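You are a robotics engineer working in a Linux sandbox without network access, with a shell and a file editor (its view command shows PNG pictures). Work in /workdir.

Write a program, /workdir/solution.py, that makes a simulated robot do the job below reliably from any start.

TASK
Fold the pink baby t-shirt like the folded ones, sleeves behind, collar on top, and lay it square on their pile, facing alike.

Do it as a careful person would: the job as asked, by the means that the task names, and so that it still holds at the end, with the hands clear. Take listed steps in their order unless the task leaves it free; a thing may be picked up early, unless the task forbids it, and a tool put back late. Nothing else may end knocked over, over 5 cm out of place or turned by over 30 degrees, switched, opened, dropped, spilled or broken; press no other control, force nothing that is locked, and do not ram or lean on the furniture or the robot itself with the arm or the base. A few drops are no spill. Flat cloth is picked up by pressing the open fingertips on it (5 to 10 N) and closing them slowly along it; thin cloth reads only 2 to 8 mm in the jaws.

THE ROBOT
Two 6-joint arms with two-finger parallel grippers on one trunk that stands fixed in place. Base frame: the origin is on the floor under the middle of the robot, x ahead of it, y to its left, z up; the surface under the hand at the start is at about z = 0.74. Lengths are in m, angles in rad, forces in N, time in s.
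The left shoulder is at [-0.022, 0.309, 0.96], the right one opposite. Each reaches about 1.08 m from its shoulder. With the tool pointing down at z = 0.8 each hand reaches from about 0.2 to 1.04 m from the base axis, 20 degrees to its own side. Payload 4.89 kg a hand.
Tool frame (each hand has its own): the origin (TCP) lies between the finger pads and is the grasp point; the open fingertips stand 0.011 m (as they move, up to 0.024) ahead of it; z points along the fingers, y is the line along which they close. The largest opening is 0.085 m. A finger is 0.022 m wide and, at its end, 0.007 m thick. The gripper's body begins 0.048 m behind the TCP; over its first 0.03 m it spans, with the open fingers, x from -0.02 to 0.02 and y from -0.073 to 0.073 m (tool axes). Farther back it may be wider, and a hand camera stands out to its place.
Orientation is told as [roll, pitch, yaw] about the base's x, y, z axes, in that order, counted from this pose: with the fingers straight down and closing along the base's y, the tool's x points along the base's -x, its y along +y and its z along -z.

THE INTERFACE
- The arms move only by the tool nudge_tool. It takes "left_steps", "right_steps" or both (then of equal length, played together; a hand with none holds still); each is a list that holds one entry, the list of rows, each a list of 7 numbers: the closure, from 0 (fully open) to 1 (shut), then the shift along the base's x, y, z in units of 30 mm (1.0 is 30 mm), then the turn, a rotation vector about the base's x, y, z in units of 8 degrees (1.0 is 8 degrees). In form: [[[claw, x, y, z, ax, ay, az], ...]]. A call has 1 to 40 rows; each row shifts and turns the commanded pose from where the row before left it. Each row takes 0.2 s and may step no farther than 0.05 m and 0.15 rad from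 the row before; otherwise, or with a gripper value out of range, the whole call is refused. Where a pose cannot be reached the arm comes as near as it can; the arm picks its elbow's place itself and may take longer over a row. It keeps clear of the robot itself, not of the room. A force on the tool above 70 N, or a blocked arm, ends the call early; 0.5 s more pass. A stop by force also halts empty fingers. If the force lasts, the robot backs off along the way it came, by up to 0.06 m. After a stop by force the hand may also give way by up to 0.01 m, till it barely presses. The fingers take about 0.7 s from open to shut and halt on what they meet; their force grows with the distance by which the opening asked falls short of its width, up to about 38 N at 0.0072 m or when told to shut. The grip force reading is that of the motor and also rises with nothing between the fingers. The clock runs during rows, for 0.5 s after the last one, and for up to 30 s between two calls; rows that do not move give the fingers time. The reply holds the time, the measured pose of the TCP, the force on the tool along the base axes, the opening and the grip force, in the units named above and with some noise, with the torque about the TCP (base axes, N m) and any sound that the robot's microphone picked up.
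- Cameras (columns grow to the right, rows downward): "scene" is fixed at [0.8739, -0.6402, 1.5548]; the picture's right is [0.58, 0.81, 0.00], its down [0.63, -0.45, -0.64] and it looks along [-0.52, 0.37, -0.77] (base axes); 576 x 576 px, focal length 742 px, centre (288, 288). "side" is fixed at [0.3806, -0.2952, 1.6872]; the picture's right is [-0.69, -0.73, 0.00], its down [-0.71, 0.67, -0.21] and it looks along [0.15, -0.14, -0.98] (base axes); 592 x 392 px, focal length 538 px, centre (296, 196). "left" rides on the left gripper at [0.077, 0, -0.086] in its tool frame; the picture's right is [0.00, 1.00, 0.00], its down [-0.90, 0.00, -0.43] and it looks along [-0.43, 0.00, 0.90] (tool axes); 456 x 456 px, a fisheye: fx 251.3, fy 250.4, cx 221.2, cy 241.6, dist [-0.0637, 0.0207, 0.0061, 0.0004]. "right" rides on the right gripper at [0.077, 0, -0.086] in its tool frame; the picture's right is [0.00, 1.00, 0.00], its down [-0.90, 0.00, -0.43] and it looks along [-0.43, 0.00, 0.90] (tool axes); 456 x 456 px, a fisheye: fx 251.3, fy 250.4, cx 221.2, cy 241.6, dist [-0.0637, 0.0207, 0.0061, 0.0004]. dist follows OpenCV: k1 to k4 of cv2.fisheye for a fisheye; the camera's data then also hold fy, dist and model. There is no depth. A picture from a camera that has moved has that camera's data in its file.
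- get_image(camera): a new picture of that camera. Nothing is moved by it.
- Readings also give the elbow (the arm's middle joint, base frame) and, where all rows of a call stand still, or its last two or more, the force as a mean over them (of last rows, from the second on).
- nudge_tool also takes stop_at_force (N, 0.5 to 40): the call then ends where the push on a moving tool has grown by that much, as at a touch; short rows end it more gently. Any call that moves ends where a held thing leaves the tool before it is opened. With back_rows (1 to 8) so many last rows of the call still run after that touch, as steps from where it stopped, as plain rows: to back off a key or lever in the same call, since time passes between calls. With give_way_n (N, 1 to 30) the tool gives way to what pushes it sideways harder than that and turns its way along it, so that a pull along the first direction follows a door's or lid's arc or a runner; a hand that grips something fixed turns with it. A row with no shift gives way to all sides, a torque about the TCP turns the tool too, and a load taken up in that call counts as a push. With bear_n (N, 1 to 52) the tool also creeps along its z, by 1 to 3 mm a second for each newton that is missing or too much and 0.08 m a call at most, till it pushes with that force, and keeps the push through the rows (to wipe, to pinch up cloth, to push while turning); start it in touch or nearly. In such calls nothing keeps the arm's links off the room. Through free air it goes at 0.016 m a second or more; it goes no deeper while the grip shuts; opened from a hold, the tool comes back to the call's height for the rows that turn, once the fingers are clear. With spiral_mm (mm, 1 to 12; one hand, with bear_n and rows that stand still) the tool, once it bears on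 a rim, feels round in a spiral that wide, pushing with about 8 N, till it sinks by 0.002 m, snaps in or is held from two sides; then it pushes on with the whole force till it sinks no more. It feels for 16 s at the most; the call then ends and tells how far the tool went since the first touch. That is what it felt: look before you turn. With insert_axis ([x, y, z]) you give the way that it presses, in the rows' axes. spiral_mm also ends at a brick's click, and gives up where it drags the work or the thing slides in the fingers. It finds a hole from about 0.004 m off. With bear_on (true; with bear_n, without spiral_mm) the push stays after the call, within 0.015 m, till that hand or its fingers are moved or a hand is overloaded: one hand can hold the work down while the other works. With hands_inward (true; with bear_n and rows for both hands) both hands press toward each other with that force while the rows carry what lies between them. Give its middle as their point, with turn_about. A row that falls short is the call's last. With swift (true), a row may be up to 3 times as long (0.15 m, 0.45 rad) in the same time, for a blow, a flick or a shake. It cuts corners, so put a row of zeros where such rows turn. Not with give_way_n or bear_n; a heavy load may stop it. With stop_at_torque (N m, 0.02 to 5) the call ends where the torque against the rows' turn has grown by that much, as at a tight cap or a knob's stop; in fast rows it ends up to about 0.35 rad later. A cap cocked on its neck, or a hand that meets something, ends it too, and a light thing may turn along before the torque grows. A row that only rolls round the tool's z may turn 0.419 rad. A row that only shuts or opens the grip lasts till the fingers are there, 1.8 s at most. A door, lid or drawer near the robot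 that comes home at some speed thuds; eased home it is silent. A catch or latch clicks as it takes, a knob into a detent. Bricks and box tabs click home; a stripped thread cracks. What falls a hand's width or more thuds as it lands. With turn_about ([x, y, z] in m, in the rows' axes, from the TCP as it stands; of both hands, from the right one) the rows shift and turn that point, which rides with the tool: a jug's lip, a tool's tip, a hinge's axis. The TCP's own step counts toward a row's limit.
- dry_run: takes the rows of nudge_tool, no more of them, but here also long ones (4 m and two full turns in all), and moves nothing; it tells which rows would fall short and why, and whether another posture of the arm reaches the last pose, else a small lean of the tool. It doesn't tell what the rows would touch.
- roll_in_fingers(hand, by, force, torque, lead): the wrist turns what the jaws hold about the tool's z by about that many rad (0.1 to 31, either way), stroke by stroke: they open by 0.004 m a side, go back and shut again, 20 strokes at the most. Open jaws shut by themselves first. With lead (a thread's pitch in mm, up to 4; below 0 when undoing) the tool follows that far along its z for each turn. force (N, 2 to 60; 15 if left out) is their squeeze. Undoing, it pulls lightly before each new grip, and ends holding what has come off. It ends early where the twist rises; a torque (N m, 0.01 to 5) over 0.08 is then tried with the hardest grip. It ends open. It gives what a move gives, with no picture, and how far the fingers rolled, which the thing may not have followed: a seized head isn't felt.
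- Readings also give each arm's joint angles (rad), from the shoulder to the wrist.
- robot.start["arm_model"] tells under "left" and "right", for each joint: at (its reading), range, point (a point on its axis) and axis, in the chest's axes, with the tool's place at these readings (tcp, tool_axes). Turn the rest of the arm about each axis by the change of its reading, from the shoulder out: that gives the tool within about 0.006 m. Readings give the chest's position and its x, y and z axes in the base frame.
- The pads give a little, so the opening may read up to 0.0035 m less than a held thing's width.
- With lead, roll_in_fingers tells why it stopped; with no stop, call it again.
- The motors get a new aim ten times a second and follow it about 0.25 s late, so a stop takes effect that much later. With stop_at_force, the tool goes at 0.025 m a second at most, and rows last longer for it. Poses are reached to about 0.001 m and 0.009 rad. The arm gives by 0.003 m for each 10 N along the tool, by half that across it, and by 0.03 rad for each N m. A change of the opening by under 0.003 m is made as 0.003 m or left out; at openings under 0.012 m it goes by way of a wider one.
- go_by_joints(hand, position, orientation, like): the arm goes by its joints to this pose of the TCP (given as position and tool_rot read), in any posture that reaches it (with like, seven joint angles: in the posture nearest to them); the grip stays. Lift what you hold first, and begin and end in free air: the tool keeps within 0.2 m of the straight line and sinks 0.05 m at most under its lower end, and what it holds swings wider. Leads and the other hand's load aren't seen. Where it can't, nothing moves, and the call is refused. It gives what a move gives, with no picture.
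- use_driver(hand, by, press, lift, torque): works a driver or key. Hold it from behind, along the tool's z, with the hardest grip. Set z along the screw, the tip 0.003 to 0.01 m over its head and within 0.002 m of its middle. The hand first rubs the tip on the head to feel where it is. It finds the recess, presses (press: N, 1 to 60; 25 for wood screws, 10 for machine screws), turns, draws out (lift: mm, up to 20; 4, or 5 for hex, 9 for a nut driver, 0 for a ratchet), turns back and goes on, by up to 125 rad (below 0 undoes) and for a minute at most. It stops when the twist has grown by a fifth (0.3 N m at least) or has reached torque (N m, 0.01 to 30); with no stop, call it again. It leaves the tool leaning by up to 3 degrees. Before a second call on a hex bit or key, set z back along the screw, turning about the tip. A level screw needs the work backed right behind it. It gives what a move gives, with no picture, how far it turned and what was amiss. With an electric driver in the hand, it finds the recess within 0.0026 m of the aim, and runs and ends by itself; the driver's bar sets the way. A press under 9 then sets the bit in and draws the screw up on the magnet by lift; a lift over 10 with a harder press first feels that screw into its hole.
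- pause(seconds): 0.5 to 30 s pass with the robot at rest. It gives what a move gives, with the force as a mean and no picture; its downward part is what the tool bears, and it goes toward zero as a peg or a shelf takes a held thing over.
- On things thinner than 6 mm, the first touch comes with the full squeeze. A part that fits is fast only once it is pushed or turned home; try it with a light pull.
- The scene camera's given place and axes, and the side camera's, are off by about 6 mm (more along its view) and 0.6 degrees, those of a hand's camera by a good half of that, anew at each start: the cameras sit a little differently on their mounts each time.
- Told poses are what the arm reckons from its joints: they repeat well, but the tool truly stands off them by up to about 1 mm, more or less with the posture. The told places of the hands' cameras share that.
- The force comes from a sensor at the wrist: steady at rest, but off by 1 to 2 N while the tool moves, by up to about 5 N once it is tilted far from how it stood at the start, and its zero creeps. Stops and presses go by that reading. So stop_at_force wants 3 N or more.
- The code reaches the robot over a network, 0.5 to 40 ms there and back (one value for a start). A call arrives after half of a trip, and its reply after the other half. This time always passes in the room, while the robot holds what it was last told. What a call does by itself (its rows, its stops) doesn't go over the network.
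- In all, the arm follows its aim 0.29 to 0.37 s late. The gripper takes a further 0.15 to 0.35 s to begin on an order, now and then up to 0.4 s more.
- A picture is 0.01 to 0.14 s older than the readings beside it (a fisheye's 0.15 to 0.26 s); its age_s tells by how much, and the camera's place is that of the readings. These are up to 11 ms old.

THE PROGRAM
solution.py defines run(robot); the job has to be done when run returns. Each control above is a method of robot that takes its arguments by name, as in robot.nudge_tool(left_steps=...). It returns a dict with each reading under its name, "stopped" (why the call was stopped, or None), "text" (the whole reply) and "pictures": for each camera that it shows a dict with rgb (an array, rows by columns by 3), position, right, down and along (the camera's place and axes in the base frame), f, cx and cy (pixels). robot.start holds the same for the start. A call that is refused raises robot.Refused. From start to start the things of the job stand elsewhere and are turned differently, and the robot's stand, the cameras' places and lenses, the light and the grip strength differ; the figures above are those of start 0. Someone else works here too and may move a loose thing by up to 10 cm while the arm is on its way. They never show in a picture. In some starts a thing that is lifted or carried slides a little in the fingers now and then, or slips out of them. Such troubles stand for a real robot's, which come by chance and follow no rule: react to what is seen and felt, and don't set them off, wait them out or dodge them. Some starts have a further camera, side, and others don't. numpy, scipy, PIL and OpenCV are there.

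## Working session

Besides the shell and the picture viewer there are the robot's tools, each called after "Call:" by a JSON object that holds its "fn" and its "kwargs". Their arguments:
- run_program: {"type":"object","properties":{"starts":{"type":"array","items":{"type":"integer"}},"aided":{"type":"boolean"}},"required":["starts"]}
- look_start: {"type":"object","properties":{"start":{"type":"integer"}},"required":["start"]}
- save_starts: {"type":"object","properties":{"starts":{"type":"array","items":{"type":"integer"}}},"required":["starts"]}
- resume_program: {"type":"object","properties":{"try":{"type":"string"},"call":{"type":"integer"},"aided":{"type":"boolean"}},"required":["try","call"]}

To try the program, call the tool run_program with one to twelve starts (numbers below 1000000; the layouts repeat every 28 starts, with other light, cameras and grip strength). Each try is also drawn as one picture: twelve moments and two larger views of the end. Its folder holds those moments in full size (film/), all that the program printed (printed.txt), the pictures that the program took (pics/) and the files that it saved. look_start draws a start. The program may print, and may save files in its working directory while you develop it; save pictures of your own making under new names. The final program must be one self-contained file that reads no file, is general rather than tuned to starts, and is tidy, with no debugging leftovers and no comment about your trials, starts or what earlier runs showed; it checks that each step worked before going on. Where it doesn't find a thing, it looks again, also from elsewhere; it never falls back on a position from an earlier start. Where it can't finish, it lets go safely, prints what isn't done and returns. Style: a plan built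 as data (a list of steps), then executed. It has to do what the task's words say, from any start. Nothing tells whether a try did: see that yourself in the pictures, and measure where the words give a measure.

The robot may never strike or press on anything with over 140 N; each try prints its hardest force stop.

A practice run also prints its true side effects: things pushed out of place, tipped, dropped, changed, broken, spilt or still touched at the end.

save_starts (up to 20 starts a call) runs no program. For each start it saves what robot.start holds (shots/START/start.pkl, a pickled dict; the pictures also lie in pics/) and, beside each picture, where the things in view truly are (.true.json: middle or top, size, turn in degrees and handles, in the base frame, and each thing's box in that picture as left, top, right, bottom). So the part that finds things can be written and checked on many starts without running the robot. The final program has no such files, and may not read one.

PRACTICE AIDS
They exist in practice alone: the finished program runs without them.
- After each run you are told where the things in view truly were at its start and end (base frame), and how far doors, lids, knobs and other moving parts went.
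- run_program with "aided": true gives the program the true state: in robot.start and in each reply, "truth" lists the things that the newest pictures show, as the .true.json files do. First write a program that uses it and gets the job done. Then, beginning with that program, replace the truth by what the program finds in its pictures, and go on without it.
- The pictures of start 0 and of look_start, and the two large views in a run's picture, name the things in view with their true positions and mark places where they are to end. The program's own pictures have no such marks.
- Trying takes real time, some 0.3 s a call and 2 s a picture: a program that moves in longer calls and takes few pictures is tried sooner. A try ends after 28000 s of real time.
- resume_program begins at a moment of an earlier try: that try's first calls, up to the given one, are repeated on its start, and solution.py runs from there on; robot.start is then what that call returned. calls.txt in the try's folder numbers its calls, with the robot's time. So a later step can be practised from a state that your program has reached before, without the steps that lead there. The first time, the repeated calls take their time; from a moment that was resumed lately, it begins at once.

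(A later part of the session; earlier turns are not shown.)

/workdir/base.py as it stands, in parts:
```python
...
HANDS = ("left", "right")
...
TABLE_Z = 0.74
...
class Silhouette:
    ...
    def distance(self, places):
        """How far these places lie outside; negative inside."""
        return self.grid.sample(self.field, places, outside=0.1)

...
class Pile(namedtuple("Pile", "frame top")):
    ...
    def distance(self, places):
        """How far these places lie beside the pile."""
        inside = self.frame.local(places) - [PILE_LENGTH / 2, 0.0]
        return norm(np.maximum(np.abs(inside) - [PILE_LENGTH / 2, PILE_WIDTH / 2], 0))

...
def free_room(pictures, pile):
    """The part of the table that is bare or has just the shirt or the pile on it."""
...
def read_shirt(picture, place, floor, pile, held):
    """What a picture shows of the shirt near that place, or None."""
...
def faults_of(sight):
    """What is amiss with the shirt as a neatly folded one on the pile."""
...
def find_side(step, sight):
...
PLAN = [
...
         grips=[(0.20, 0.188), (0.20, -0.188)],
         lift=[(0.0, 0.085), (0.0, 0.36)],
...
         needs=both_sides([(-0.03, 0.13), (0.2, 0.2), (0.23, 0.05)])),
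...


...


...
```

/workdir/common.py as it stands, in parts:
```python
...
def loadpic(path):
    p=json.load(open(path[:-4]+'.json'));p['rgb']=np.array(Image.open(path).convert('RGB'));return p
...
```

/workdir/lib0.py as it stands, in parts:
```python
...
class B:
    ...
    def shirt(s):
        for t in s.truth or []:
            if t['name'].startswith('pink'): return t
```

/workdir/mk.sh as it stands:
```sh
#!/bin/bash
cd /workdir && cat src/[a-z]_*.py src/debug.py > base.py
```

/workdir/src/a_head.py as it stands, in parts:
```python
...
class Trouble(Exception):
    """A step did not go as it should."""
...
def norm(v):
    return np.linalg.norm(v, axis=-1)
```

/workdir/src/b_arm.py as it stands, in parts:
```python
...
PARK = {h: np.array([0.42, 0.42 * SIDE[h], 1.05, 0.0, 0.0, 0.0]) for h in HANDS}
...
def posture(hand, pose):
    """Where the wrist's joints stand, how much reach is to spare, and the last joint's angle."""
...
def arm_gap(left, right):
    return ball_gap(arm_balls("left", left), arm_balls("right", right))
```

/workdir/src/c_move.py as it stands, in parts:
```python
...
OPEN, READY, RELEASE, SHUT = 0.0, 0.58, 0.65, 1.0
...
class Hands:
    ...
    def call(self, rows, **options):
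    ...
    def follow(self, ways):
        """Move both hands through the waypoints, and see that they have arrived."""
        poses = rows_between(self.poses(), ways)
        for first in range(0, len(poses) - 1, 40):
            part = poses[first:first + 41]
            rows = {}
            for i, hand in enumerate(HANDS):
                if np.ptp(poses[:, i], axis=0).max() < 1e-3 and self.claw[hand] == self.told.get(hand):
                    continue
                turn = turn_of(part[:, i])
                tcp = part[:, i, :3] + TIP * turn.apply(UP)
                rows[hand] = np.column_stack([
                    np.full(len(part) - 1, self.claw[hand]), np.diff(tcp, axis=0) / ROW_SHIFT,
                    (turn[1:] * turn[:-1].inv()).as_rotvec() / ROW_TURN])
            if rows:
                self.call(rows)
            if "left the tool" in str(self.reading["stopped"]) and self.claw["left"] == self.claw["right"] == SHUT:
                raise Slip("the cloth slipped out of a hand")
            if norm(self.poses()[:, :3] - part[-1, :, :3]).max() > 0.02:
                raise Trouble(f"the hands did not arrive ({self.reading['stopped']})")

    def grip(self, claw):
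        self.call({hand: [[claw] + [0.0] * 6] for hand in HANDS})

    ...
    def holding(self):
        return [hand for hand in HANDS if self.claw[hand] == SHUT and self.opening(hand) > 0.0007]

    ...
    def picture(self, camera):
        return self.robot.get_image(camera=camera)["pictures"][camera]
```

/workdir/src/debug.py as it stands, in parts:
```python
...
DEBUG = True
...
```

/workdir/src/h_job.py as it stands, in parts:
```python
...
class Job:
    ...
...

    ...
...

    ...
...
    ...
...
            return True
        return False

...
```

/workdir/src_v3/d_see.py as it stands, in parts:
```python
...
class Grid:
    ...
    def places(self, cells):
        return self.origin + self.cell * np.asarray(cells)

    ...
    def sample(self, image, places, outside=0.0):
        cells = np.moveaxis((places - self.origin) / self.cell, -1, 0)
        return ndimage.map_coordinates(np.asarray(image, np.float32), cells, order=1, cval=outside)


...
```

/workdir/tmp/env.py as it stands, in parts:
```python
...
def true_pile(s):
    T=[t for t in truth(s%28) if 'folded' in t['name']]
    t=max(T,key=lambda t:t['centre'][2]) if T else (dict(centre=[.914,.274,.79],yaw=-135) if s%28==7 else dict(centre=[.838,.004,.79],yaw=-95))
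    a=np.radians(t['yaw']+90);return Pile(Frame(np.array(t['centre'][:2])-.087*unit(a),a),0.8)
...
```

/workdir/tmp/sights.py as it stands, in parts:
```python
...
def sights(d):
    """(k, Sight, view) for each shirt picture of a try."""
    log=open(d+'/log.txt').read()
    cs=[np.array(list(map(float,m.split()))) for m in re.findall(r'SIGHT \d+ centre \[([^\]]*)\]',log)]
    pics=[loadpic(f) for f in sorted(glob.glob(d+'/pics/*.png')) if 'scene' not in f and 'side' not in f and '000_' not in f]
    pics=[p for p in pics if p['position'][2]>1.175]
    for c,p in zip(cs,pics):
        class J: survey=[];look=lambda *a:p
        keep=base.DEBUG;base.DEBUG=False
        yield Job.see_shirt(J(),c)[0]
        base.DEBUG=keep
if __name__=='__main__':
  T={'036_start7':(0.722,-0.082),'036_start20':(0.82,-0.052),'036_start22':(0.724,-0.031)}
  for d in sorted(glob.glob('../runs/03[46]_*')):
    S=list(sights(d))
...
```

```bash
# ends: s and n of both pinches once laid; frame: that of the shirt, where it is known;
# side: -1 for the mirrored step; sense: -1 to turn the shirt over; floor: the height of the pinches
Hold = namedtuple("Hold", "places outward ends frame side sense floor cost", defaults=(None, 1.0, 1.0, TABLE_Z, 0.0))


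def plain_hold(step, frame, side=1.0, floor=TABLE_Z):
    """The hold of a step on a shirt that lies just so."""
    grips, ends = (np.array(points)[::int(side)] * [1.0, side] for points in (step.grips, step.ends or step.grips))
    places = frame.at(*grips.T)
    return Hold(places, heading(places - places[::-1]), ends, frame, side, floor=floor)


def set_in(shirt, place, direction, depth):
    """The place, shifted so that it lies that deep inside the edge in this direction."""
    inside = place - 0.02 * direction
    return place + np.clip(shirt.reach(inside, direction) - 0.02 - depth, -0.015, 0.015) * direction


def face_up_fit(sight, shape, tolerance, chest):
    """The frame of the shirt if it has this shape and shows its print on the chest."""
    if sight.print_place is None or sight.floor > TABLE_Z:
        return None
    for fit in sight.shirt.fits(shape):
        if fit.misfit < tolerance and (np.abs(fit.frame.local(sight.print_place) - [chest, 0]) < [0.02, 0.03]).all():
            return fit.frame
    return None


def find_cuffs(step, sight):
    """A pinch at the upper end of each cuff, which is where the sleeve's edge runs on farther."""
    cuffs = [fit.frame for fit in sight.shirt.fits(CUFF, 6) if fit.misfit < 0.0035][:2]
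    if len(cuffs) < 2:
        return []
    places = []
    for cuff in cuffs:
        along = np.linspace(0.015, 0.045, 7)
        side = min((1, -1), key=lambda k: np.abs(sight.shirt.distance(cuff.at(along, k * 0.040))).mean())
        places.append(cuff.at(0.014, side * 0.024))
    order = np.argsort([-place[1] for place in places])
    return [Hold(np.array(places)[order], np.array([c.angle + np.pi for c in cuffs])[order], np.array(step.grips))]


def find_hem(step, sight):
    """A pinch at each end of the hem; a shirt that lies open without showing its print is turned over."""
    fit = sight.shirt.fits(HEM)[0]
    if fit.misfit > 0.012 or sight.shirt.area < 0.055:
        return []
    hold = plain_hold(step, fit.frame)
    places = [set_in(sight.shirt, set_in(sight.shirt, place, -unit(fit.frame.angle), 0.013), unit(outward), 0.017)
              for place, outward in zip(hold.places, hold.outward)]
    hold = hold._replace(places=np.array(places))
    if sight.print_place is None and sight.shirt.area > 0.078:
        hold = hold._replace(ends=hold.ends[::-1], sense=-1.0)
    return [hold]


def find_middle(step, sight):
    frame = face_up_fit(sight, FLAT, 0.016, FLAT_PRINT)
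    return [plain_hold(step, frame)] if frame else []


def find_side(step, sight):
    """Pinches on the line of either side fold, measured from the print."""
    frame = face_up_fit(sight, HALVED, 0.016, HALVED_PRINT)
    if frame is None:
        return []
    frame = frame._replace(origin=frame.at(0.0, frame.local(sight.print_place)[1] - 0.002))
    return [plain_hold(step, frame, side) for side in step.sides]


def find_on_pile(step, sight):
    holds = [plain_hold(step, sight.pile.frame, side, sight.floor) for side in step.sides]
    return [hold for hold in holds if sight.floor > TABLE_Z and sight.shirt.distance(hold.places).max() < 0]


def find_corners(step, sight):
    """Pinches at two sharp corners, well apart but not across the whole shirt, and not those last held."""
    holds = []
    for pair in permutations(sight.shirt.corners(), 2):
        tips, inward, shares = (np.array(part) for part in zip(*pair))
        width = norm(tips[0] - tips[1])
        held = sum(norm(tips - place).min() < 0.05 for place in sight.held)
        cost = 10 * max(0.26 - width, 1.5 * (width - 0.34), 0) + 6 * shares.sum() + 0.3 * held ** 2
        if width > 0.13 and sight.pile.distance(tips).min() > 0.04:
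            holds.append(Hold(tips + 0.018 * inward, heading(-inward), np.array(step.grips), cost=cost))
    return sorted(holds, key=lambda hold: hold.cost)[:8]


def both_sides(corners):
    return corners + [(s, -n) for s, n in corners[::-1]]


LONG_LAY = [(-0.34, 0.37), (-0.34, 0.31), (-0.075, 0.046), (0.0, 0.011)]
CLOSE_SPLAYS = (0.2, 0.33, 0.0, 0.5)

PLAN = [
    Step("spread it by the cuffs", find_cuffs, then=1, taut=True,
         grips=[(0.20, 0.188), (0.20, -0.188)],
         lift=[(0.0, 0.085), (0.0, 0.36)],
         lay=[(-0.27, 0.35), (-0.27, 0.236), (-0.07, 0.036), (0.0, 0.011)],
         needs=both_sides([(-0.03, 0.13), (0.2, 0.2), (0.23, 0.05)])),
    Step("lay it flat by the hem", find_hem, then=2,
         grips=[(0.013, -0.1135), (0.013, 0.1135)],
         lift=[(-0.03, 0.056), (-0.21, 0.37)],
         lay=LONG_LAY,
         needs=both_sides([(0, 0.13), (0.1, 0.13), (0.19, 0.165), (0.243, 0.205), (0.34, 0.05)])),
    Step("fold the lower half behind", find_middle, then=3,
         grips=[(0.172, -0.105), (0.172, 0.105)],
         lift=[(0.0, 0.06), (0.0, 0.25)],
         lay=[(-0.17, 0.23), (-0.163, 0.165), (-0.033, 0.035), (0.0, 0.008)],
         ends=[(0.015, -0.105), (0.015, 0.105)],
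         needs=both_sides([(0, 0.15), (0.075, 0.205), (0.175, 0.05)])),
    Step("fold the sleeves behind, onto the pile", find_side, sides=(1.0, -1.0), splays=CLOSE_SPLAYS,
         grips=[(0.022, 0.075), (0.143, 0.075)],
         lift=[(-0.015, 0.05), (-0.135, 0.33)],
         lay=[(0.015, 0.30), (0.0, 0.265), ((-0.12, -0.10), 0.195), ((-0.19, -0.16), 0.145),
              ((-0.125, -0.11), 0.118), (-0.03, 0.035), (0.0, 0.016)],
         ends=[(0.026, 0.060), (0.147, 0.060)]),
]

# For a shirt to which no step of the plan applies.
REMEDIES = [
    Step("take it off the pile", find_on_pile, then=3, sides=(1.0, -1.0), splays=CLOSE_SPLAYS,
         grips=[(0.026, 0.055), (0.147, 0.055)],
         lift=[(-0.015, 0.05), (-0.06, 0.33)],
         lay=[(-0.29, 0.37), (-0.29, 0.27), (-0.06, 0.04), (0.0, 0.014)],
         needs=[(0.0, 0.09), (0.18, 0.09), (0.18, -0.2), (0.0, -0.2)]),
    Step("shake it out by two corners", find_corners, then=1, taut=True,
         grips=[(0.013, -0.188), (0.013, 0.188)],
         lift=[(0.0, 0.085), (0.0, 0.40)],
         lay=LONG_LAY,
         needs=both_sides([(0, 0.19), (0.25, 0.17), (0.33, 0.05)])),
]
E
cat > src/g_route.py <<'E'


# ------------------------------------------------------------------- routes

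# The poses of both hands (an array of waypoints by hands by 6) over the pinch, at it, through
# the lift and the carry, through the lay, and clear above its end.
Route = namedtuple("Route", "cost poses")
HOVER = 0.07
CARRY_POINTS = 2
NO_WAY = 100.0


def is_clear(hand, poses, pile):
    """Whether the arm reaches all these poses without touching the table or the pile."""
    stance = posture(hand, poses)
    centres, radii = arm_balls(hand, poses)
    ground = np.full(centres.shape[:-1], TABLE_Z)
    if pile:
        ground[pile.distance(centres[..., :2]) < radii + 0.01] = pile.top
    return bool(stance.spare.min() > 0.004 and np.abs(stance.roll).max() < MOST_ROLL
                and (centres[..., 2] - radii > ground + 0.002).all())


def is_safe(rows, pile):
    return (all(is_clear(hand, rows[:, i], pile) for i, hand in enumerate(HANDS))
            and arm_gap(rows[:, 0], rows[:, 1]).min() > 0.008)


def rows_through(poses):
    return rows_between(poses[0], [Way(*pair) for pair in poses[1:]])


def width_of(pair):
    return norm(pair[0, :2] - pair[1, :2])


def drawn_in(poses, width):
    """The poses of both hands, drawn together wherever they are farther apart than that."""
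    line = poses[:, :, :2] - poses[:, ::-1, :2]
    return poses - np.pad(line, [(0, 0), (0, 0), (0, 4)]) * np.maximum(1 - width / norm(line), 0)[..., None] / 2


def track(step, hold, target, surface):
    """The places, heights and pleat headings of both pinches, waypoint by waypoint."""
    def shifted(places, path, sense):
        across = sense * left_of(places[1] - places[0]) / width_of(places)
        return [places + np.reshape(u, (-1, 1))[::int(hold.side)] * across for u, _ in path]

    ends = target.at(hold.ends[:, 0], hold.ends[:, 1])
    if hold.frame:
        ends += (ends - ends[::-1]) * (width_of(hold.places) / width_of(ends) - 1) / 2
    lift = [(0.0, HOVER), (0.0, 0.005 if hold.floor == TABLE_Z else 0.015)] + step.lift
    lay = step.lay + [(step.lay[-1][0] + 0.005, 0.08)]
    before, after = shifted(hold.places, lift, 1.0), shifted(ends, lay, hold.sense)
    lines = before[-1][1] - before[-1][0], ends[1] - ends[0]
    turn = wrap(heading(lines[1]) - heading(lines[0]))
    shares = np.linspace(0, 1, CARRY_POINTS + 2)[1:-1]
    between = []
    for k in shares:
        line = unit(heading(lines[0]) + k * turn) * ((1 - k) * norm(lines[0]) + k * norm(lines[1]))
        between.append((1 - k) * before[-1].mean(0) + k * after[0].mean(0) + np.outer([-0.5, 0.5], line))
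    low, high = hold.floor + np.array([z for _, z in lift]), surface + np.array([z for _, z in lay])
    heights = np.concatenate([low, low[-1] + shares * (high[0] - low[-1]), high])
    turns = turn + wrap(heading(ends - ends[::-1]) - turn - hold.outward)
    progress = np.concatenate([np.zeros(len(lift)), shares, np.ones(len(lay))])
    return np.array(before + between + after), heights, hold.outward + progress[:, None] * turns


def hand_routes(hand, places, heights, outward, splay, pile):
    """The ways for one hand to follow a track, with its camera on the outer or the inner side."""
    toward, most = radial(hand, places), np.where(heights > heights[-2] + 0.05, 1.15, 0.7)
    toward[:2] = unit(outward[0]) * np.sign(unit(outward[0]) @ toward[0])
    most[:2] = 0.55
    poses = np.column_stack([places, heights, outward, -splay * unit(outward)])
    poses, leans = within_reach(hand, poses, toward, most)
    poses[:2, 4:] = poses[np.argmax(leans[:2]), 4:]
    poses[-2, 2] += 0.02 * abs(poses[-2, 4:] @ left_of(unit(outward[-2])))
    cost = 3 * norm(poses[1, 4:]) ** 2 + 2 * leans[-2] ** 2 + (leans ** 2).mean()
    routes = []
    for camera_inside in (0, 1):
        poses = unwound(hand, poses + [0, 0, 0, np.pi, 0, 0])
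        if is_clear(hand, poses, pile):
            routes.append(Route(cost + 0.03 * camera_inside + 0.02 * abs(posture(hand, poses).roll.mean()), poses))
    return routes


def best_route(step, hold, target, pile):
    """The easiest way for the two hands to do a step, or None."""
    places, heights, outward = track(step, hold, target, TABLE_Z if step.needs else pile.top)
    routes = []
    for order in ((0, 1), (1, 0)):
        line = places[:, order[0]] - places[:, order[1]]
        if (line[:, 1] < -0.6 * norm(line)).any():
            continue
        options = {hand: [] for hand in HANDS}
        for splay in step.splays:
            for hand, k in zip(HANDS, order):
                options[hand] += [(route, arm_balls(hand, route.poses))
                                  for route in hand_routes(hand, places[:, k], heights, outward[:, k], splay, pile)]
            if not (options["left"] or options["right"]):
                break
            for (left, a), (right, b) in product(options["left"], options["right"]):
                gap = ball_gap(a, b).min()
                if gap > 0.02:
                    routes.append(Route(left.cost + right.cost + 5 * max(0.045 - gap, 0),
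                                        np.stack([left.poses, right.poses], 1)))
            if routes:
                break
    return min(routes, key=lambda route: route.cost, default=None)


def free_places(step, side, room, piles):
    """For each direction, a few frames near both arms where the laid shirt has room, and what each costs."""
    corners = np.array(step.needs + step.needs[:1]) * [1.0, side]
    rim = np.vstack([np.linspace(a, b, 5)[:-1] for a, b in zip(corners[:-1], corners[1:])] + [corners.mean(0)])
    centres = room.grid.all_places()[::4, ::4].reshape(-1, 2)
    centres = centres[room.distance(centres) < -0.06]
    far = sum(np.maximum(norm(centres - BASE[h][:2]) - 0.6, 0) ** 2 for h in HANDS)
    for angle in np.radians(np.arange(-180, 180, 15)):
        origins = centres - rim[-1, 0] * unit(angle) - rim[-1, 1] * left_of(unit(angle))
        points = Frame(origins[:, None], angle).at(rim[:, 0], rim[:, 1])
        slack = np.min([-room.distance(points)] + [pile.distance(points) - 0.015 for pile in piles], (0, 2))
        crowding = (np.maximum(0.03 - slack, 0) / 0.03) ** 2
        rank = np.where(slack > -0.008, crowding + 5 * far, np.inf)
        for _ in range(4):
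            best = np.argmin(rank)
            if np.isfinite(rank[best]):
                yield Frame(origins[best], angle), crowding[best]
            rank[norm(centres - centres[best]) < 0.04] = np.inf


def cost_ahead(step, frame, pile, floor=TABLE_Z):
    """What a step costs if the shirt lies so."""
    routes = [best_route(step, plain_hold(step, frame, side, floor), frame if step.needs else pile.frame, pile)
              for side in step.sides]
    return min((route.cost for route in routes if route), default=NO_WAY)


def choose_route(step, holds, room, pile, berth):
    """The poses for a step, with the place of the lay picked for the sake of the next step; or None.

    The berth is where the pile will stand for the last step.
    """
    piles = [pile, berth] if step.then == len(PLAN) - 1 else [pile]
    options = []
    for hold in holds:
        for target, cost in free_places(step, hold.side, room, piles) if step.needs else [(pile.frame, 0.0)]:
            route = best_route(step, hold, target, pile)
            if route and step.needs:
                cost += cost_ahead(PLAN[step.then], target, piles[-1])
                cost += 0.5 * max(abs(wrap(target.angle - pile.frame.angle)) - 1.4, 0)
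                if hold.frame:
                    cost += 0.1 * abs(wrap(target.angle - hold.frame.angle))
            if route:
                options.append((cost + hold.cost + route.cost, route.poses))
    for cost, poses in sorted(options, key=lambda option: option[0]):
        narrow = drawn_in(poses, width_of(poses[1]))
        if is_safe(rows_through(poses), pile) and (not step.taut or is_safe(rows_through(narrow), pile)):
            DEBUG and debug_route(step, cost, poses)
            return poses
    return None


def slide_route(pile, shift, lean, room):
    """The poses with which one hand slides the pile along one of its axes with its open fingers; or None."""
    direction = shift / norm(shift)
    half = np.abs(pile.frame.local(pile.frame.origin + direction)) @ [PILE_LENGTH / 2, PILE_WIDTH / 2]
    contact = pile.centre - (half + 0.011) * direction
    if room.distance(contact - 0.06 * direction) > -0.03 or room.distance(pile.centre + shift) > -half - 0.01:
        return None
    path = [(-0.035, 0.13), (-0.035, -0.002), (norm(shift), -0.002), (norm(shift) - 0.03, -0.002),
            (norm(shift) - 0.035, 0.13)]
    for hand in sorted(HANDS, key=lambda h: norm(contact - BASE[h][:2])):
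        poses = np.array([pose_of(contact + u * direction, TABLE_Z + z, heading(direction), lean * direction)
                          for u, z in path])
        poses = unwound(hand, within_reach(hand, poses, radial(hand, poses), 0.3)[0])
        poses[:, 2] += 0.045 * np.abs(poses[:, 4:] @ left_of(direction))
        poses = np.array([[pose if h == hand else PARK[h] for h in HANDS] for pose in poses])
        if is_safe(rows_through(poses), None):
            return poses
    return None


def axis_shifts(pile, distance):
    return distance * unit(pile.frame.angle + np.pi / 2 * np.arange(4))


def find_berth(pile, room):
    """Where both hands can lay the shirt on the pile: where it stands, or slid a little along an axis."""
    def in_reach(there):
        beside = there.shifted(np.array([-0.1, -0.5 * there.centre[1]]))
        return cost_ahead(PLAN[-1], beside.frame, there.shifted(np.array([0.01, 0.0])), there.top) < NO_WAY

    if in_reach(pile):
        return pile
    for distance in (0.08, 0.12, 0.16, 0.20):
        for shift in sorted(axis_shifts(pile, distance), key=lambda shift: norm(pile.centre + shift)):
            berth = pile.shifted(shift)
            if (slide_route(pile, shift, 0.0, room) is not None
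                    and slide_route(berth, -shift, LADEN_LEAN, room) is not None and in_reach(berth)):
                return berth
    return pile
E
sed -i 's/^NO_WAY = 100.0/NO_WAY = 100.0\nLADEN_LEAN = 0.45      # keeps the hand off the shirt while the fingertips push the pile under it/' src/g_route.py
cat > src/h_job.py <<'E'


# ---------------------------------------------------------------------- job

CAMERA_UP, CAMERA_BACK = 0.11, 0.077      # a hand's camera, from the fingertips
MOST_STEPS = 24


class Job:
    def __init__(self, robot):
        self.hands = Hands(robot)
        self.fixed_cameras = [name for name in robot.start["pictures"] if name not in HANDS]
        self.overview = list(robot.start["pictures"].values())
        self.survey = []
        self.pile = None
        self.room = None
        self.slid = np.zeros(2)      # how far the pile has been slid from its place
        self.held = []
        self.doubted = np.full(2, np.inf)

    def travel(self, left, right, rest=0):
        """Take the empty hands to these poses by a way on which they touch nothing."""
        start = self.hands.poses()
        goal = Way(left, right, FAST, rest)
        high = [leant_out(h, pose_of(p, max(p[2], 0.95), p[3], p[4:])) for h, p in zip(HANDS, (left, right))]
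        for ways in ([], [Way(*high)], [Way(start[0], PARK["right"]), Way(left, PARK["right"])],
                     [Way(PARK["left"], start[1]), Way(PARK["left"], right)],
                     [Way(PARK["left"], start[1]), Way(PARK["left"], PARK["right"]), Way(*high)],
                     [Way(start[0], PARK["right"]), Way(PARK["left"], PARK["right"]), Way(*high)]):
            if is_safe(rows_between(start, ways + [goal])[2:], self.pile):
                return self.hands.follow(ways + [goal])
        raise Trouble("the arms have no free way")

    def send(self, hand, pose, claw, rest=0):
        """Take one hand to a pose and park the other."""
        self.hands.claw = {h: claw if h == hand else OPEN for h in HANDS}
        self.travel(*(pose if h == hand else PARK[h] for h in HANDS), rest=rest)

    def look(self, place, floor, aside=0.0):
        """A picture of a place from above, taken by the nearer hand."""
        hand = min(HANDS, key=lambda h: norm(place - BASE[h][:2]))
        ahead = radial(hand, place)
        height = TABLE_Z + (0.45 if floor == TABLE_Z else 0.42) - CAMERA_UP
        for back in np.arange(0.0, 0.4, 0.01):
            pose = pose_of(place + (CAMERA_BACK - 0.03 - back) * ahead + aside * left_of(ahead), height, heading(ahead))
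            if posture(hand, pose).spare > 0.015:
                break
        self.send(hand, pose, OPEN, rest=2)
        return self.hands.picture(hand)

    def feel(self, place, z):
        """The height of a surface that is seen at about z, found by a light touch."""
        hand = min(HANDS, key=lambda h: norm(place - BASE[h][:2]))
        self.send(hand, leant_out(hand, pose_of(place, z + 0.03, heading(radial(hand, place)))), SHUT)
        top = self.hands.touch(hand)
        self.let_go()
        DEBUG and log('TOP', z, top)
        return top

    def search(self, what, test, see, place):
        """Look at a place; if the thing is not there, look for it with all cameras and from elsewhere."""
        for lookout in (None, (0.65, -0.25), (0.65, 0.25), (0.85, 0.0), None):
            for _ in range(3):
                if place is None:
                    break
                found, centre = see(place)
                if found and norm(centre - place) < 0.06:
                    return found
                place = centre
            pictures = [self.look(np.array(lookout), TABLE_Z)] if lookout else []
            place = rough_place(pictures + [self.hands.picture(name) for name in self.fixed_cameras], test)
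        raise Trouble(f"{what} is not to be seen")

    def see_shirt(self, place):
        floor = self.floor_at(place)
        picture = self.look(place, floor)
        sight = read_shirt(picture, place, floor, self.pile, self.held)
        if sight is None:
            return None, None
        if self.room is None:
            self.room = free_room(self.survey + [picture], self.pile)
        return sight if self.floor_at(sight.shirt.centre) == floor else None, sight.shirt.centre

    def floor_at(self, place):
        return self.pile.top if self.pile.distance(place) == 0 else TABLE_Z

    def see_pile(self, place):
        def top_shape():
            view = TopView(picture, Grid(place, 0.25, CELL), top - 0.008)
            return largest_patch(green_cells(view), view.grid, 0.012)

        top = self.pile.top if self.pile else TABLE_Z + 0.06
        picture = self.look(place, top)
        shape = top_shape()
        if shape and self.pile is None and norm(shape.centre - place) < 0.06:
            self.survey = [picture, self.look(shape.centre, top, aside=-0.12)]
            top = self.feel(shape.centre, top_height(self.survey, shape.centre))
            shape = top_shape()
        if shape is None:
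            return None, None
        fit = shape.fits(PACKET)[0]
        DEBUG and log('PILE', np.round(fit.frame.at(0.087), 4), round(np.degrees(fit.frame.angle), 1), top, fit.misfit)
        return Pile(fit.frame, top) if fit.misfit < 0.012 else None, shape.centre

    def find_pile(self, place):
        self.pile = self.search("the pile", plainly_green, self.see_pile, place)

    def find_shirt(self, place):
        return self.search("the shirt", plainly_pink, self.see_shirt, place)

    def check_unmoved(self, sight, poses):
        """Make sure that the hands, hovering over their pinches, still see the cloth where it was."""
        if norm(sight.shirt.centre - self.doubted) < 0.005:
            return
        for hand, pose in zip(HANDS, poses):
            view = TopView(self.hands.picture(hand), Grid(pose, 0.12, 0.002), pose[2] - HOVER + 0.006)
            places = view.grid.all_places()
            depth = sight.shirt.distance(places)
            near = (norm(places - pose[:2]) < 0.045) & (view.bright > 60) & (np.abs(depth) > 0.006)
            DEBUG and log('   hover', hand, round((pink_cells(view) != (depth < 0))[near].mean(), 3))
            if near.any() and (pink_cells(view) != (depth < 0))[near].mean() > 0.15:
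                self.doubted = sight.shirt.centre
                raise Trouble("the shirt has been moved")

    def perform(self, step, poses, sight):
        """Pinch, lift, carry, lay and let go."""
        hands = self.hands
        first_lay = len(poses) - 1 - len(step.lay)
        route = drawn_in(poses, width_of(poses[1])) if step.taut else poses
        hands.claw = dict.fromkeys(HANDS, READY)
        self.travel(*route[0], rest=1)
        self.check_unmoved(sight, route[0])
        hands.follow([Way(*route[1], GENTLE)])
        try:
            hands.pinch()
            hands.check_hold()
            hands.follow([Way(*p, CARRY) for p in route[2:first_lay]] + [Way(*route[first_lay], CARRY, 3)])
            DEBUG and debug_fault(self, step)
            hands.check_hold()
            if step.taut:
                route = drawn_in(poses, hands.stretch(width_of(poses[first_lay])))
                hands.check_hold()
            hands.follow([Way(*p, GENTLE) for p in route[first_lay + 1:-1]])
        except Slip as slip:
            DEBUG and log('SLIP', slip)
            self.put_down(step, route)
        self.held = hands.poses()[:, :2]
        self.let_go()

    def put_down(self, step, route):
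        """After a slip, lay down what the hands still hold: back where it lay, or on along the route."""
        hands = self.hands
        for _ in range(4):
            lines = np.linspace(route[1:-2, :, :3], route[2:-1, :, :3], 20)
            passed = 1 + norm(lines - hands.poses()[:, :3]).sum(-1).min(0).argmin()
            onward = len(hands.holding()) == 2 or passed >= (3 if step.needs else len(route) - 4)
            rest = route[passed + 1:-1] if onward else route[passed:0:-1]
            try:
                return hands.follow([Way(*p, GENTLE) for p in rest]) if hands.holding() else None
            except Slip:
                continue

    def let_go(self):
        """Open the fingers and lift the hands clear."""
        hands = self.hands
        if hands.holding():
            hands.grip(RELEASE)
        poses = hands.poses()
        poses[:, 2] = np.maximum(poses[:, 2], np.minimum(poses[:, 2] + HOVER, TABLE_Z + 0.15))
        hands.follow([Way(*(leant_out(h, p) for h, p in zip(HANDS, poses)), CARRY)])

    def slide(self, shift, lean):
        """Slide the pile along the one of its axes that is nearest to that shift."""
        direction = max(axis_shifts(self.pile, 1.0), key=lambda axis: axis @ shift)
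        shift = direction * (direction @ shift)
        poses = slide_route(self.pile, shift, lean, self.room)
        if poses is None:
            raise Trouble("the arms have no way to slide the pile")
        self.hands.claw = dict.fromkeys(HANDS, OPEN)
        self.travel(*poses[0])
        self.hands.follow([Way(*pair, step) for pair, step in zip(poses[1:], (GENTLE, 0.01, GENTLE, GENTLE))])
        self.pile = self.pile.shifted(shift)
        self.slid += shift

    def fetch_pile(self, shirt):
        """Look at the pile anew, and slide it within the reach of both hands if it stands too far."""
        self.find_pile(self.pile.centre)
        berth = find_berth(self.pile, self.room)
        if berth is not self.pile and berth.distance(shirt.rim).min() > 0:
            self.slide(berth.centre - self.pile.centre, 0.0)
            self.find_pile(berth.centre)
            self.slid += self.pile.centre - berth.centre

    def return_pile(self):
        """Slide the pile back to its place, and see that the shirt has gone along."""
        if norm(self.slid) > 0.02:
            self.slide(-self.slid, LADEN_LEAN)
            return True
        return False

    def advance(self, sight, tried):
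        """Do the furthest step that applies and has not just been tried twice; give where the shirt then lies."""
        for step in PLAN[::-1] + REMEDIES:
            holds = step.find(step, sight)
            if not holds or (tried[-2:] == [step.name] * 2 and step is not REMEDIES[-1]):
                continue
            if not step.needs:
                self.fetch_pile(sight.shirt)
            poses = choose_route(step, holds, self.room, self.pile, find_berth(self.pile, self.room))
            if poses is None:
                continue
            tried.append(step.name)
            try:
                self.perform(step, poses, sight)
            except Trouble as trouble:
                DEBUG and log('TROUBLE', trouble)
                self.let_go()
                return sight.shirt.centre
            if not step.needs:
                return self.pile.centre
            return (0.6 * poses[-2, :, :2] + 0.4 * poses[-1 - len(step.lay), :, :2]).mean(0)
        raise Trouble("the shirt lies so that the hands cannot take it up")

    def work(self):
        self.find_pile(rough_place(self.overview, plainly_green))
        sight = self.find_shirt(rough_place(self.overview, plainly_pink))
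        tried = []
        while faults_of(sight):
            if len(tried) == MOST_STEPS:
                raise Trouble("the shirt " + " and ".join(faults_of(sight)))
            sight = self.find_shirt(self.advance(sight, tried))
        if self.return_pile():
            faults = faults_of(self.find_shirt(self.pile.centre))
            if faults:
                raise Trouble("with the pile back in its place, the shirt " + " and ".join(faults))

    def finish(self):
        """Leave the pile in its place and the hands open and clear."""
        self.let_go()
        self.return_pile()
        self.send("left", PARK["left"], OPEN)
        DEBUG and self.hands.picture('scene')


def run(robot):
    job = Job(robot)
    for part in (job.work, job.finish):
        try:
            part()
        except Trouble as trouble:
            print(f"Not done: {trouble}.")
E
python - <<'E'
p='src/debug.py';s=open(p).read()
a=s.index('def debug_route');b=s.index('_N=[0]')
s=s[:a]+'''def debug_route(step, cost, poses):
    log(f"ROUTE {step.name}: cost {cost:.2f} pinch {poses[1,:,:2].round(3).tolist()} end {poses[-2,:,:2].round(3).tolist()}",
        'lean pinch', np.round(np.degrees(norm(poses[1,:,4:]))), 'max', np.round(np.degrees(norm(poses[:,:,4:]).max(0))), 'end', np.round(np.degrees(norm(poses[-2,:,4:]))),
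        'gap %.3f' % arm_gap(poses[:,0], poses[:,1]).min())
def debug_fault(job, step):
    pass
'''+s[b:]
open(p,'w').write(s)
E
./mk.sh; cat tmp/fake2.py; cat tmp/p5.py
```

```text
"""python fake2.py PICTURE: runs solution.py kinematically, every picture is that one"""
from env import *
import os;os.chdir('/workdir/tmp')
class Fake:
    class Refused(Exception): pass
    def __init__(s):
        s.start=load(0);s.r=dict(s.start)
        for h in HANDS: s.r[h+'_position']=PARK[h][:3].tolist()
        s.start=s.r;s.r["time_s"]=float(sys.argv[2]) if len(sys.argv)>2 else 0
    def nudge_tool(s,**kw):
        r=dict(s.r)
        for h in HANDS:
            if h+'_steps' not in kw: continue
            rows=np.array(kw[h+'_steps'][0]);assert len(rows)<=40 and norm(rows[:,1:4]).max()*.03<=.05 and norm(rows[:,4:]).max()*ROW_TURN<=.15
            R=Rotation.from_euler('xyz',r[h+'_tool_rot'])
            for w in rows: R=Rotation.from_rotvec(w[4:]*ROW_TURN)*R
            r[h+'_tool_rot']=R.as_euler('xyz').tolist();r[h+'_position']=(r[h+'_position']+rows[:,1:4].sum(0)*.03).tolist();r[h+'_opening']=max(.003,.085*(1-rows[-1,0]))
        r['stopped']=None;r['text']='';s.r=r;return r
    def get_image(s,camera): return dict(pictures={camera:loadpic('/workdir/'+sys.argv[1])})
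if os.path.exists('log.txt'): os.remove('log.txt')
g={'__name__':'x'};exec(open('../solution.py').read(),g);g['run'](Fake());print('ok')
from env import *
import os;os.chdir('/workdir')
ims=[]
for s in eval(sys.argv[1]):
    room,pile,S=pickle.load(open(f'tmp/scene{s}.pkl','rb'))
    print('== start',s)
    im=np.dstack([room.mask*150]*3).astype('u1');G=room.grid
    def poly(pts,col):
        cv2.polylines(im,[np.round((pts-G.origin)/G.cell)[:,::-1].astype('i4')],True,col,1)
    poly(pile.frame.at(np.array([0,0,.175,.175]),np.array([.08,-.08,-.08,.08])),(0,255,0));poly(S.rim,(255,120,200))
    holds=find_cuffs(PLAN[0],Sight(S,None))
    try:
      for k,step in enumerate(PLAN):
        t=time.time()
        route,target=choose_route(k,holds,room,pile)
        if step.needs:
            c=np.array(step.needs);poly(target.at(c[:,0],c[:,1]),[(255,0,0),(255,255,0),(0,0,255)][k])
            n=PLAN[k+1];holds=[plain_hold(n,target,q) for q in n.sides]
        if time.time()-t>6: print('slow %.0f'%(time.time()-t))
    except Trouble as e: print(e)
    ims.append(im[::-1,::-1][60:260])
sheet(ims,4,'tmp/a.png')
```

```bash
cd /workdir && python - <<'E'
p='src/c_move.py';s=open(p).read()
s=s.replace('''            if rows:
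                self.call(rows)
            if "left the tool" in str(self.reading["stopped"]) and self.claw["left"] == self.claw["right"] == SHUT:
''','''            if not rows:
                return
            self.call(rows)
            if "left the tool" in str(self.reading["stopped"]) and self.claw["left"] == self.claw["right"] == SHUT:
''')
open(p,'w').write(s)
p='src/h_job.py';s=open(p).read()
s=s.replace('''        if hands.holding():
            hands.grip(RELEASE)''','''        if SHUT in hands.claw.values():
            hands.grip(RELEASE)''')
a=s.index('    def return_pile');b=s.index('    def advance')
s=s[:a]+'''    def return_pile(self):
        if norm(self.slid) > 0.025:
            self.slide(-self.slid, LADEN_LEAN)

'''+s[b:]
a=s.index('        if self.return_pile():')
s=s[:a]+'''        if norm(self.slid) > 0.025:
            self.return_pile()
            faults = faults_of(self.find_shirt(self.pile.centre))
            if faults:
                raise Trouble("with the pile back in its place, the shirt " + " and ".join(faults))

    def park(self):
        self.send("left", PARK["left"], OPEN)
        DEBUG and self.hands.picture('scene')


def run(robot):
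    job = Job(robot)
    for part in (job.work, job.let_go, job.return_pile, job.park):
        try:
            part()
        except Trouble as trouble:
            print(f"Not done: {trouble}.")
'''
open(p,'w').write(s)
E
./mk.sh; cat > tmp/p6.py <<'E'
from env import *
import re
base.debug_sight=lambda *a:None
def scene(d):
    log=open(d+'/log.txt').read()
    cs=[np.array(list(map(float,m.split()))) for m in re.findall(r'SIGHT \d+ centre \[([^\]]*)\]',log)]
    pics=[loadpic(f) for f in sorted(glob.glob(d+'/pics/*.png')) if 'scene' not in f and 'side' not in f and '000_' not in f]
    high=[p for p in pics if p['position'][2]>1.175]
    pile=true_pile(int(d.split('start')[1]))
    room=free_room(pics[:2]+high[:1],pile)
    return pile,room,[read_shirt(p,c,TABLE_Z,pile,[]) for c,p in zip(cs,high)],pics
if __name__=='__main__':
  for d in sorted(glob.glob('../runs/'+sys.argv[1])):
    pile,room,S,pics=scene(d)
    t=time.time();berth=find_berth(pile,room);print('==',d[8:],'berth shift',berth.centre-pile.centre,'%.1fs'%(time.time()-t))
    for k,s in enumerate(S[:3]):
        t=time.time()
        step=[st for st in PLAN[::-1]+REMEDIES if st.find(st,s)][0]
        if step is not PLAN[k]: print('  OTHER STEP',k,step.name)
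        r=choose_route(step,step.find(step,s),room,pile,berth)
        if r is None: print('  NO ROUTE',step.name)
        if time.time()-t>5: print('  slow %.0f'%(time.time()-t))
    if len(S)>3: print('  side holds',len(find_side(PLAN[3],S[3])))
    s=read_shirt(pics[-1],pile.centre,pile.top,pile,[])
    if s and pile.distance(s.shirt.centre)==0: print('  ',faults_of(s))
E
cd tmp; python p6.py '03[46]_*' | cut -c1-190
```

```text
== 034_start0 berth shift [0. 0.] 0.0s
  NO ROUTE spread it by the cuffs
ROUTE lay it flat by the hem: cost 1.03 pinch [[0.47, -0.412], [0.542, -0.622]] end [[0.454, -0.447], [0.565, -0.639]] lean pinch [7. 0.] max [38.  5.] end [11.  0.] gap 0.067
ROUTE fold the lower half behind: cost 0.75 pinch [[0.584, -0.377], [0.691, -0.557]] end [[0.739, 0.044], [0.844, -0.138]] lean pinch [14.  0.] max [24. 33.] end [0. 0.] gap 0.064
  side holds 2
PACKET [0.182 0.171] [[0.011, 0.009], [-0.003, 0.002]] fill 0.902 green 0.0000 [ 0.065 -0.007]
   []
== 034_start11 berth shift [0. 0.] 0.0s
ROUTE spread it by the cuffs: cost 0.22 pinch [[0.693, -0.042], [0.792, -0.211]] end [[0.78, 0.109], [0.78, -0.267]] lean pinch [0. 0.] max [0. 0.] end [0. 0.] gap 0.072
ROUTE lay it flat by the hem: cost 0.18 pinch [[0.569, 0.018], [0.588, -0.21]] end [[0.564, 0.023], [0.564, -0.206]] lean pinch [0. 0.] max [28. 14.] end [0. 0.] gap 0.083
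ROUTE fold the lower half behind: cost 0.60 pinch [[0.717, 0.01], [0.714, -0.2]] end [[0.579, 0.004], [0.684, -0.178]] lean pinch [0. 0.] max [0. 0.] end [0. 0.] gap 0.064
  side holds 2
PACKET [0.18  0.165] [[0.008, 0.007], [-0.003, -0.001]] fill 0.925 green 0.0000 [ 0.061 -0.006]
   []
== 034_start14 berth shift [0. 0.] 0.0s
  NO ROUTE spread it by the cuffs
ROUTE lay it flat by the hem: cost 1.22 pinch [[0.525, -0.429], [0.659, -0.607]] end [[0.504, -0.321], [0.504, -0.543]] lean pinch [16.  0.] max [74.  5.] end [11.  0.] gap 0.075
ROUTE fold the lower half behind: cost 1.11 pinch [[0.659, -0.331], [0.652, -0.541]] end [[0.514, -0.316], [0.514, -0.526]] lean pinch [18.  0.] max [24.  0.] end [0. 0.] gap 0.045
  side holds 2
PACKET [0.175 0.144] [[0.004, -0.004], [-0.004, -0.013]] fill 0.867 green 0.0000 [ 0.063 -0.015]
   []
== 034_start18 berth shift [0. 0.] 0.0s
  NO ROUTE spread it by the cuffs
ROUTE lay it flat by the hem: cost 0.57 pinch [[0.588, -0.348], [0.758, -0.491]] end [[0.554, -0.327], [0.665, -0.519]] lean pinch [9. 0.] max [38. 24.] end [0. 0.] gap 0.048
ROUTE fold the lower half behind: cost 0.78 pinch [[0.688, -0.259], [0.793, -0.441]] end [[0.579, -0.236], [0.684, -0.418]] lean pinch [7. 0.] max [19.  0.] end [0. 0.] gap 0.064
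  side holds 2
PACKET [0.179 0.146] [[-0.002, 0.003], [0.006, -0.017]] fill 0.899 green 0.0004 [ 0.078 -0.022]
   ['does not show its front in the middle']
== 034_start2 berth shift [0. 0.] 0.0s
ROUTE spread it by the cuffs: cost 0.22 pinch [[0.53, -0.122], [0.711, -0.199]] end [[0.613, 0.087], [0.71, -0.276]] lean pinch [ 0. 11.] max [ 0. 11.] end [ 0. 11.] gap 0.047
ROUTE lay it flat by the hem: cost 0.11 pinch [[0.424, -0.057], [0.498, -0.268]] end [[0.423, -0.081], [0.481, -0.297]] lean pinch [0. 0.] max [5. 0.] end [0. 0.] gap 0.077
ROUTE fold the lower half behind: cost 0.62 pinch [[0.561, -0.011], [0.619, -0.213]] end [[0.454, 0.124], [0.454, -0.086]] lean pinch [0. 0.] max [0. 0.] end [0. 0.] gap 0.064
  side holds 2
PACKET [0.185 0.158] [[0.008, -0.008], [0.002, 0.006]] fill 0.910 green 0.0000 [0.066 0.005]
   []
== 034_start4 berth shift [0. 0.] 0.0s
  NO ROUTE spread it by the cuffs
ROUTE lay it flat by the hem: cost 0.67 pinch [[0.484, -0.41], [0.607, -0.593]] end [[0.475, -0.428], [0.585, -0.618]] lean pinch [9. 0.] max [38.  9.] end [9. 0.] gap 0.057
ROUTE fold the lower half behind: cost 1.18 pinch [[0.603, -0.356], [0.714, -0.535]] end [[0.474, -0.176], [0.474, -0.386]] lean pinch [11.  0.] max [19.  0.] end [0. 0.] gap 0.064
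  side holds 2
PACKET [0.179 0.156] [[0.005, 0.001], [-0.001, -0.006]] fill 0.911 green 0.0000 [ 0.071 -0.009]
   []Traceback (most recent call last):
  File "/workdir/tmp/p6.py", line 15, in <module>
    t=time.time();berth=find_berth(pile,room);print('==',d[8:],'berth shift',berth.centre-pile.centre,'%.1fs'%(time.time()-t))
                        ~~~~~~~~~~^^^^^^^^^^^
  File "/workdir/base.py", line 921, in find_berth
    if (slide_route(pile, shift, 0.0, room) is not None
        ~~~~~~~~~~~^^^^^^^^^^^^^^^^^^^^^^^^
  File "/workdir/base.py", line 891, in slide_route
    if room.distance(contact - 0.06 * direction) > -0.03 or room.distance(pile.centre + shift) > -half - 0.01:
       ~~~~~~~~~~~~~^^^^^^^^^^^^^^^^^^^^^^^^^^^^
  File "/workdir/base.py", line 461, in distance
    return self.grid.sample(self.field, places, outside=0.1)
           ~~~~~~~~~~~~~~~~^^^^^^^^^^^^^^^^^^^^^^^^^^^^^^^^^
  File "/workdir/base.py", line 315, in sample
    return ndimage.map_coordinates(np.asarray(image, np.float32), cells, order=1, cval=outside)
           ~~~~~~~~~~~~~~~~~~~~~~~^^^^^^^^^^^^^^^^^^^^^^^^^^^^^^^^^^^^^^^^^^^^^^^^^^^^^^^^^^^^^
    raise RuntimeError('input and output rank must be > 0')
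RuntimeError: input and output rank must be > 0
```

```bash
cd /workdir && python - <<'E'
p='src/d_see.py';s=open(p).read()
s=s.replace('''        cells = np.moveaxis((places - self.origin) / self.cell, -1, 0)
        return ndimage.map_coordinates(np.asarray(image, np.float32), cells, order=1, cval=outside)''','''        cells = np.moveaxis((places[None] - self.origin) / self.cell, -1, 0)
        return ndimage.map_coordinates(np.asarray(image, np.float32), cells, order=1, cval=outside)[0]''')
open(p,'w').write(s)
E
./mk.sh; cd tmp; cat > p7.py <<'E'
from p6 import *
for s in (0,4,14,18):
    pile,room,S,pics=scene(f'../runs/034_start{s}')
    step=PLAN[0]._replace(taut=False)
    poses=choose_route(step,step.find(step,S[0]),room,pile,pile)
    n=drawn_in(poses,width_of(poses[1]))
    print(width_of(poses[1]),[ (posture(h,n[:,i]).spare*1000).astype(int) for i,h in enumerate(HANDS)],(arm_gap(n[:,0],n[:,1])*1000).astype(int))
E
python p7.py
```

```text
ROUTE spread it by the cuffs: cost 0.61 pinch [[0.593, -0.292], [0.708, -0.445]] end [[0.653, -0.273], [0.75, -0.636]] lean pinch [0. 0.] max [19.  0.] end [3. 0.] gap 0.031
0.19192456106672073 [array([ 21,  28,  19,  24,   0, -32, -48, -51, -56, -66, -66]), array([262, 272, 258, 137, 199, 251, 293, 214, 288, 240, 225])] [31 31 31 71 70 55 44 13 29 37 41]
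ROUTE spread it by the cuffs: cost 0.73 pinch [[0.544, -0.363], [0.699, -0.477]] end [[0.673, -0.253], [0.77, -0.616]] lean pinch [11. 11.] max [24. 11.] end [ 3. 11.] gap 0.065
0.19245892690909755 [array([ 16,  21,  32,  18,   5, -37, -62, -41, -51, -63, -63]), array([211, 222, 207,  90, 145, 200, 252, 258, 257, 199, 183])] [65 65 69 72 87 74 58 44 44 52 56]
ROUTE spread it by the cuffs: cost 1.24 pinch [[0.649, -0.313], [0.779, -0.455]] end [[0.663, -0.268], [0.851, -0.594]] lean pinch [14.  0.] max [28.  0.] end [3. 0.] gap 0.033
0.19214651463595386 [array([ 16,  20,  13,  22,  -7, -23, -67, -73, -67, -75, -74]), array([191, 199, 188,  78, 132, 177, 213, 282, 219, 167, 153])] [40 40 54 86 84 85 62 30 37 37 42]
ROUTE spread it by the cuffs: cost 1.59 pinch [[0.665, -0.369], [0.804, -0.505]] end [[0.674, -0.137], [0.94, -0.402]] lean pinch [36.  0.] max [42.  0.] end [11.  0.] gap 0.037
0.1943604538038152 [array([ 14,  13,  12,  24, -10, -33, -61, -19,  49,  50,  44]), array([162, 170, 159,  54,  88, 122, 155, 217, 149,  98,  85])] [89 89 81 88 90 72 40 40 62 62 62]
```

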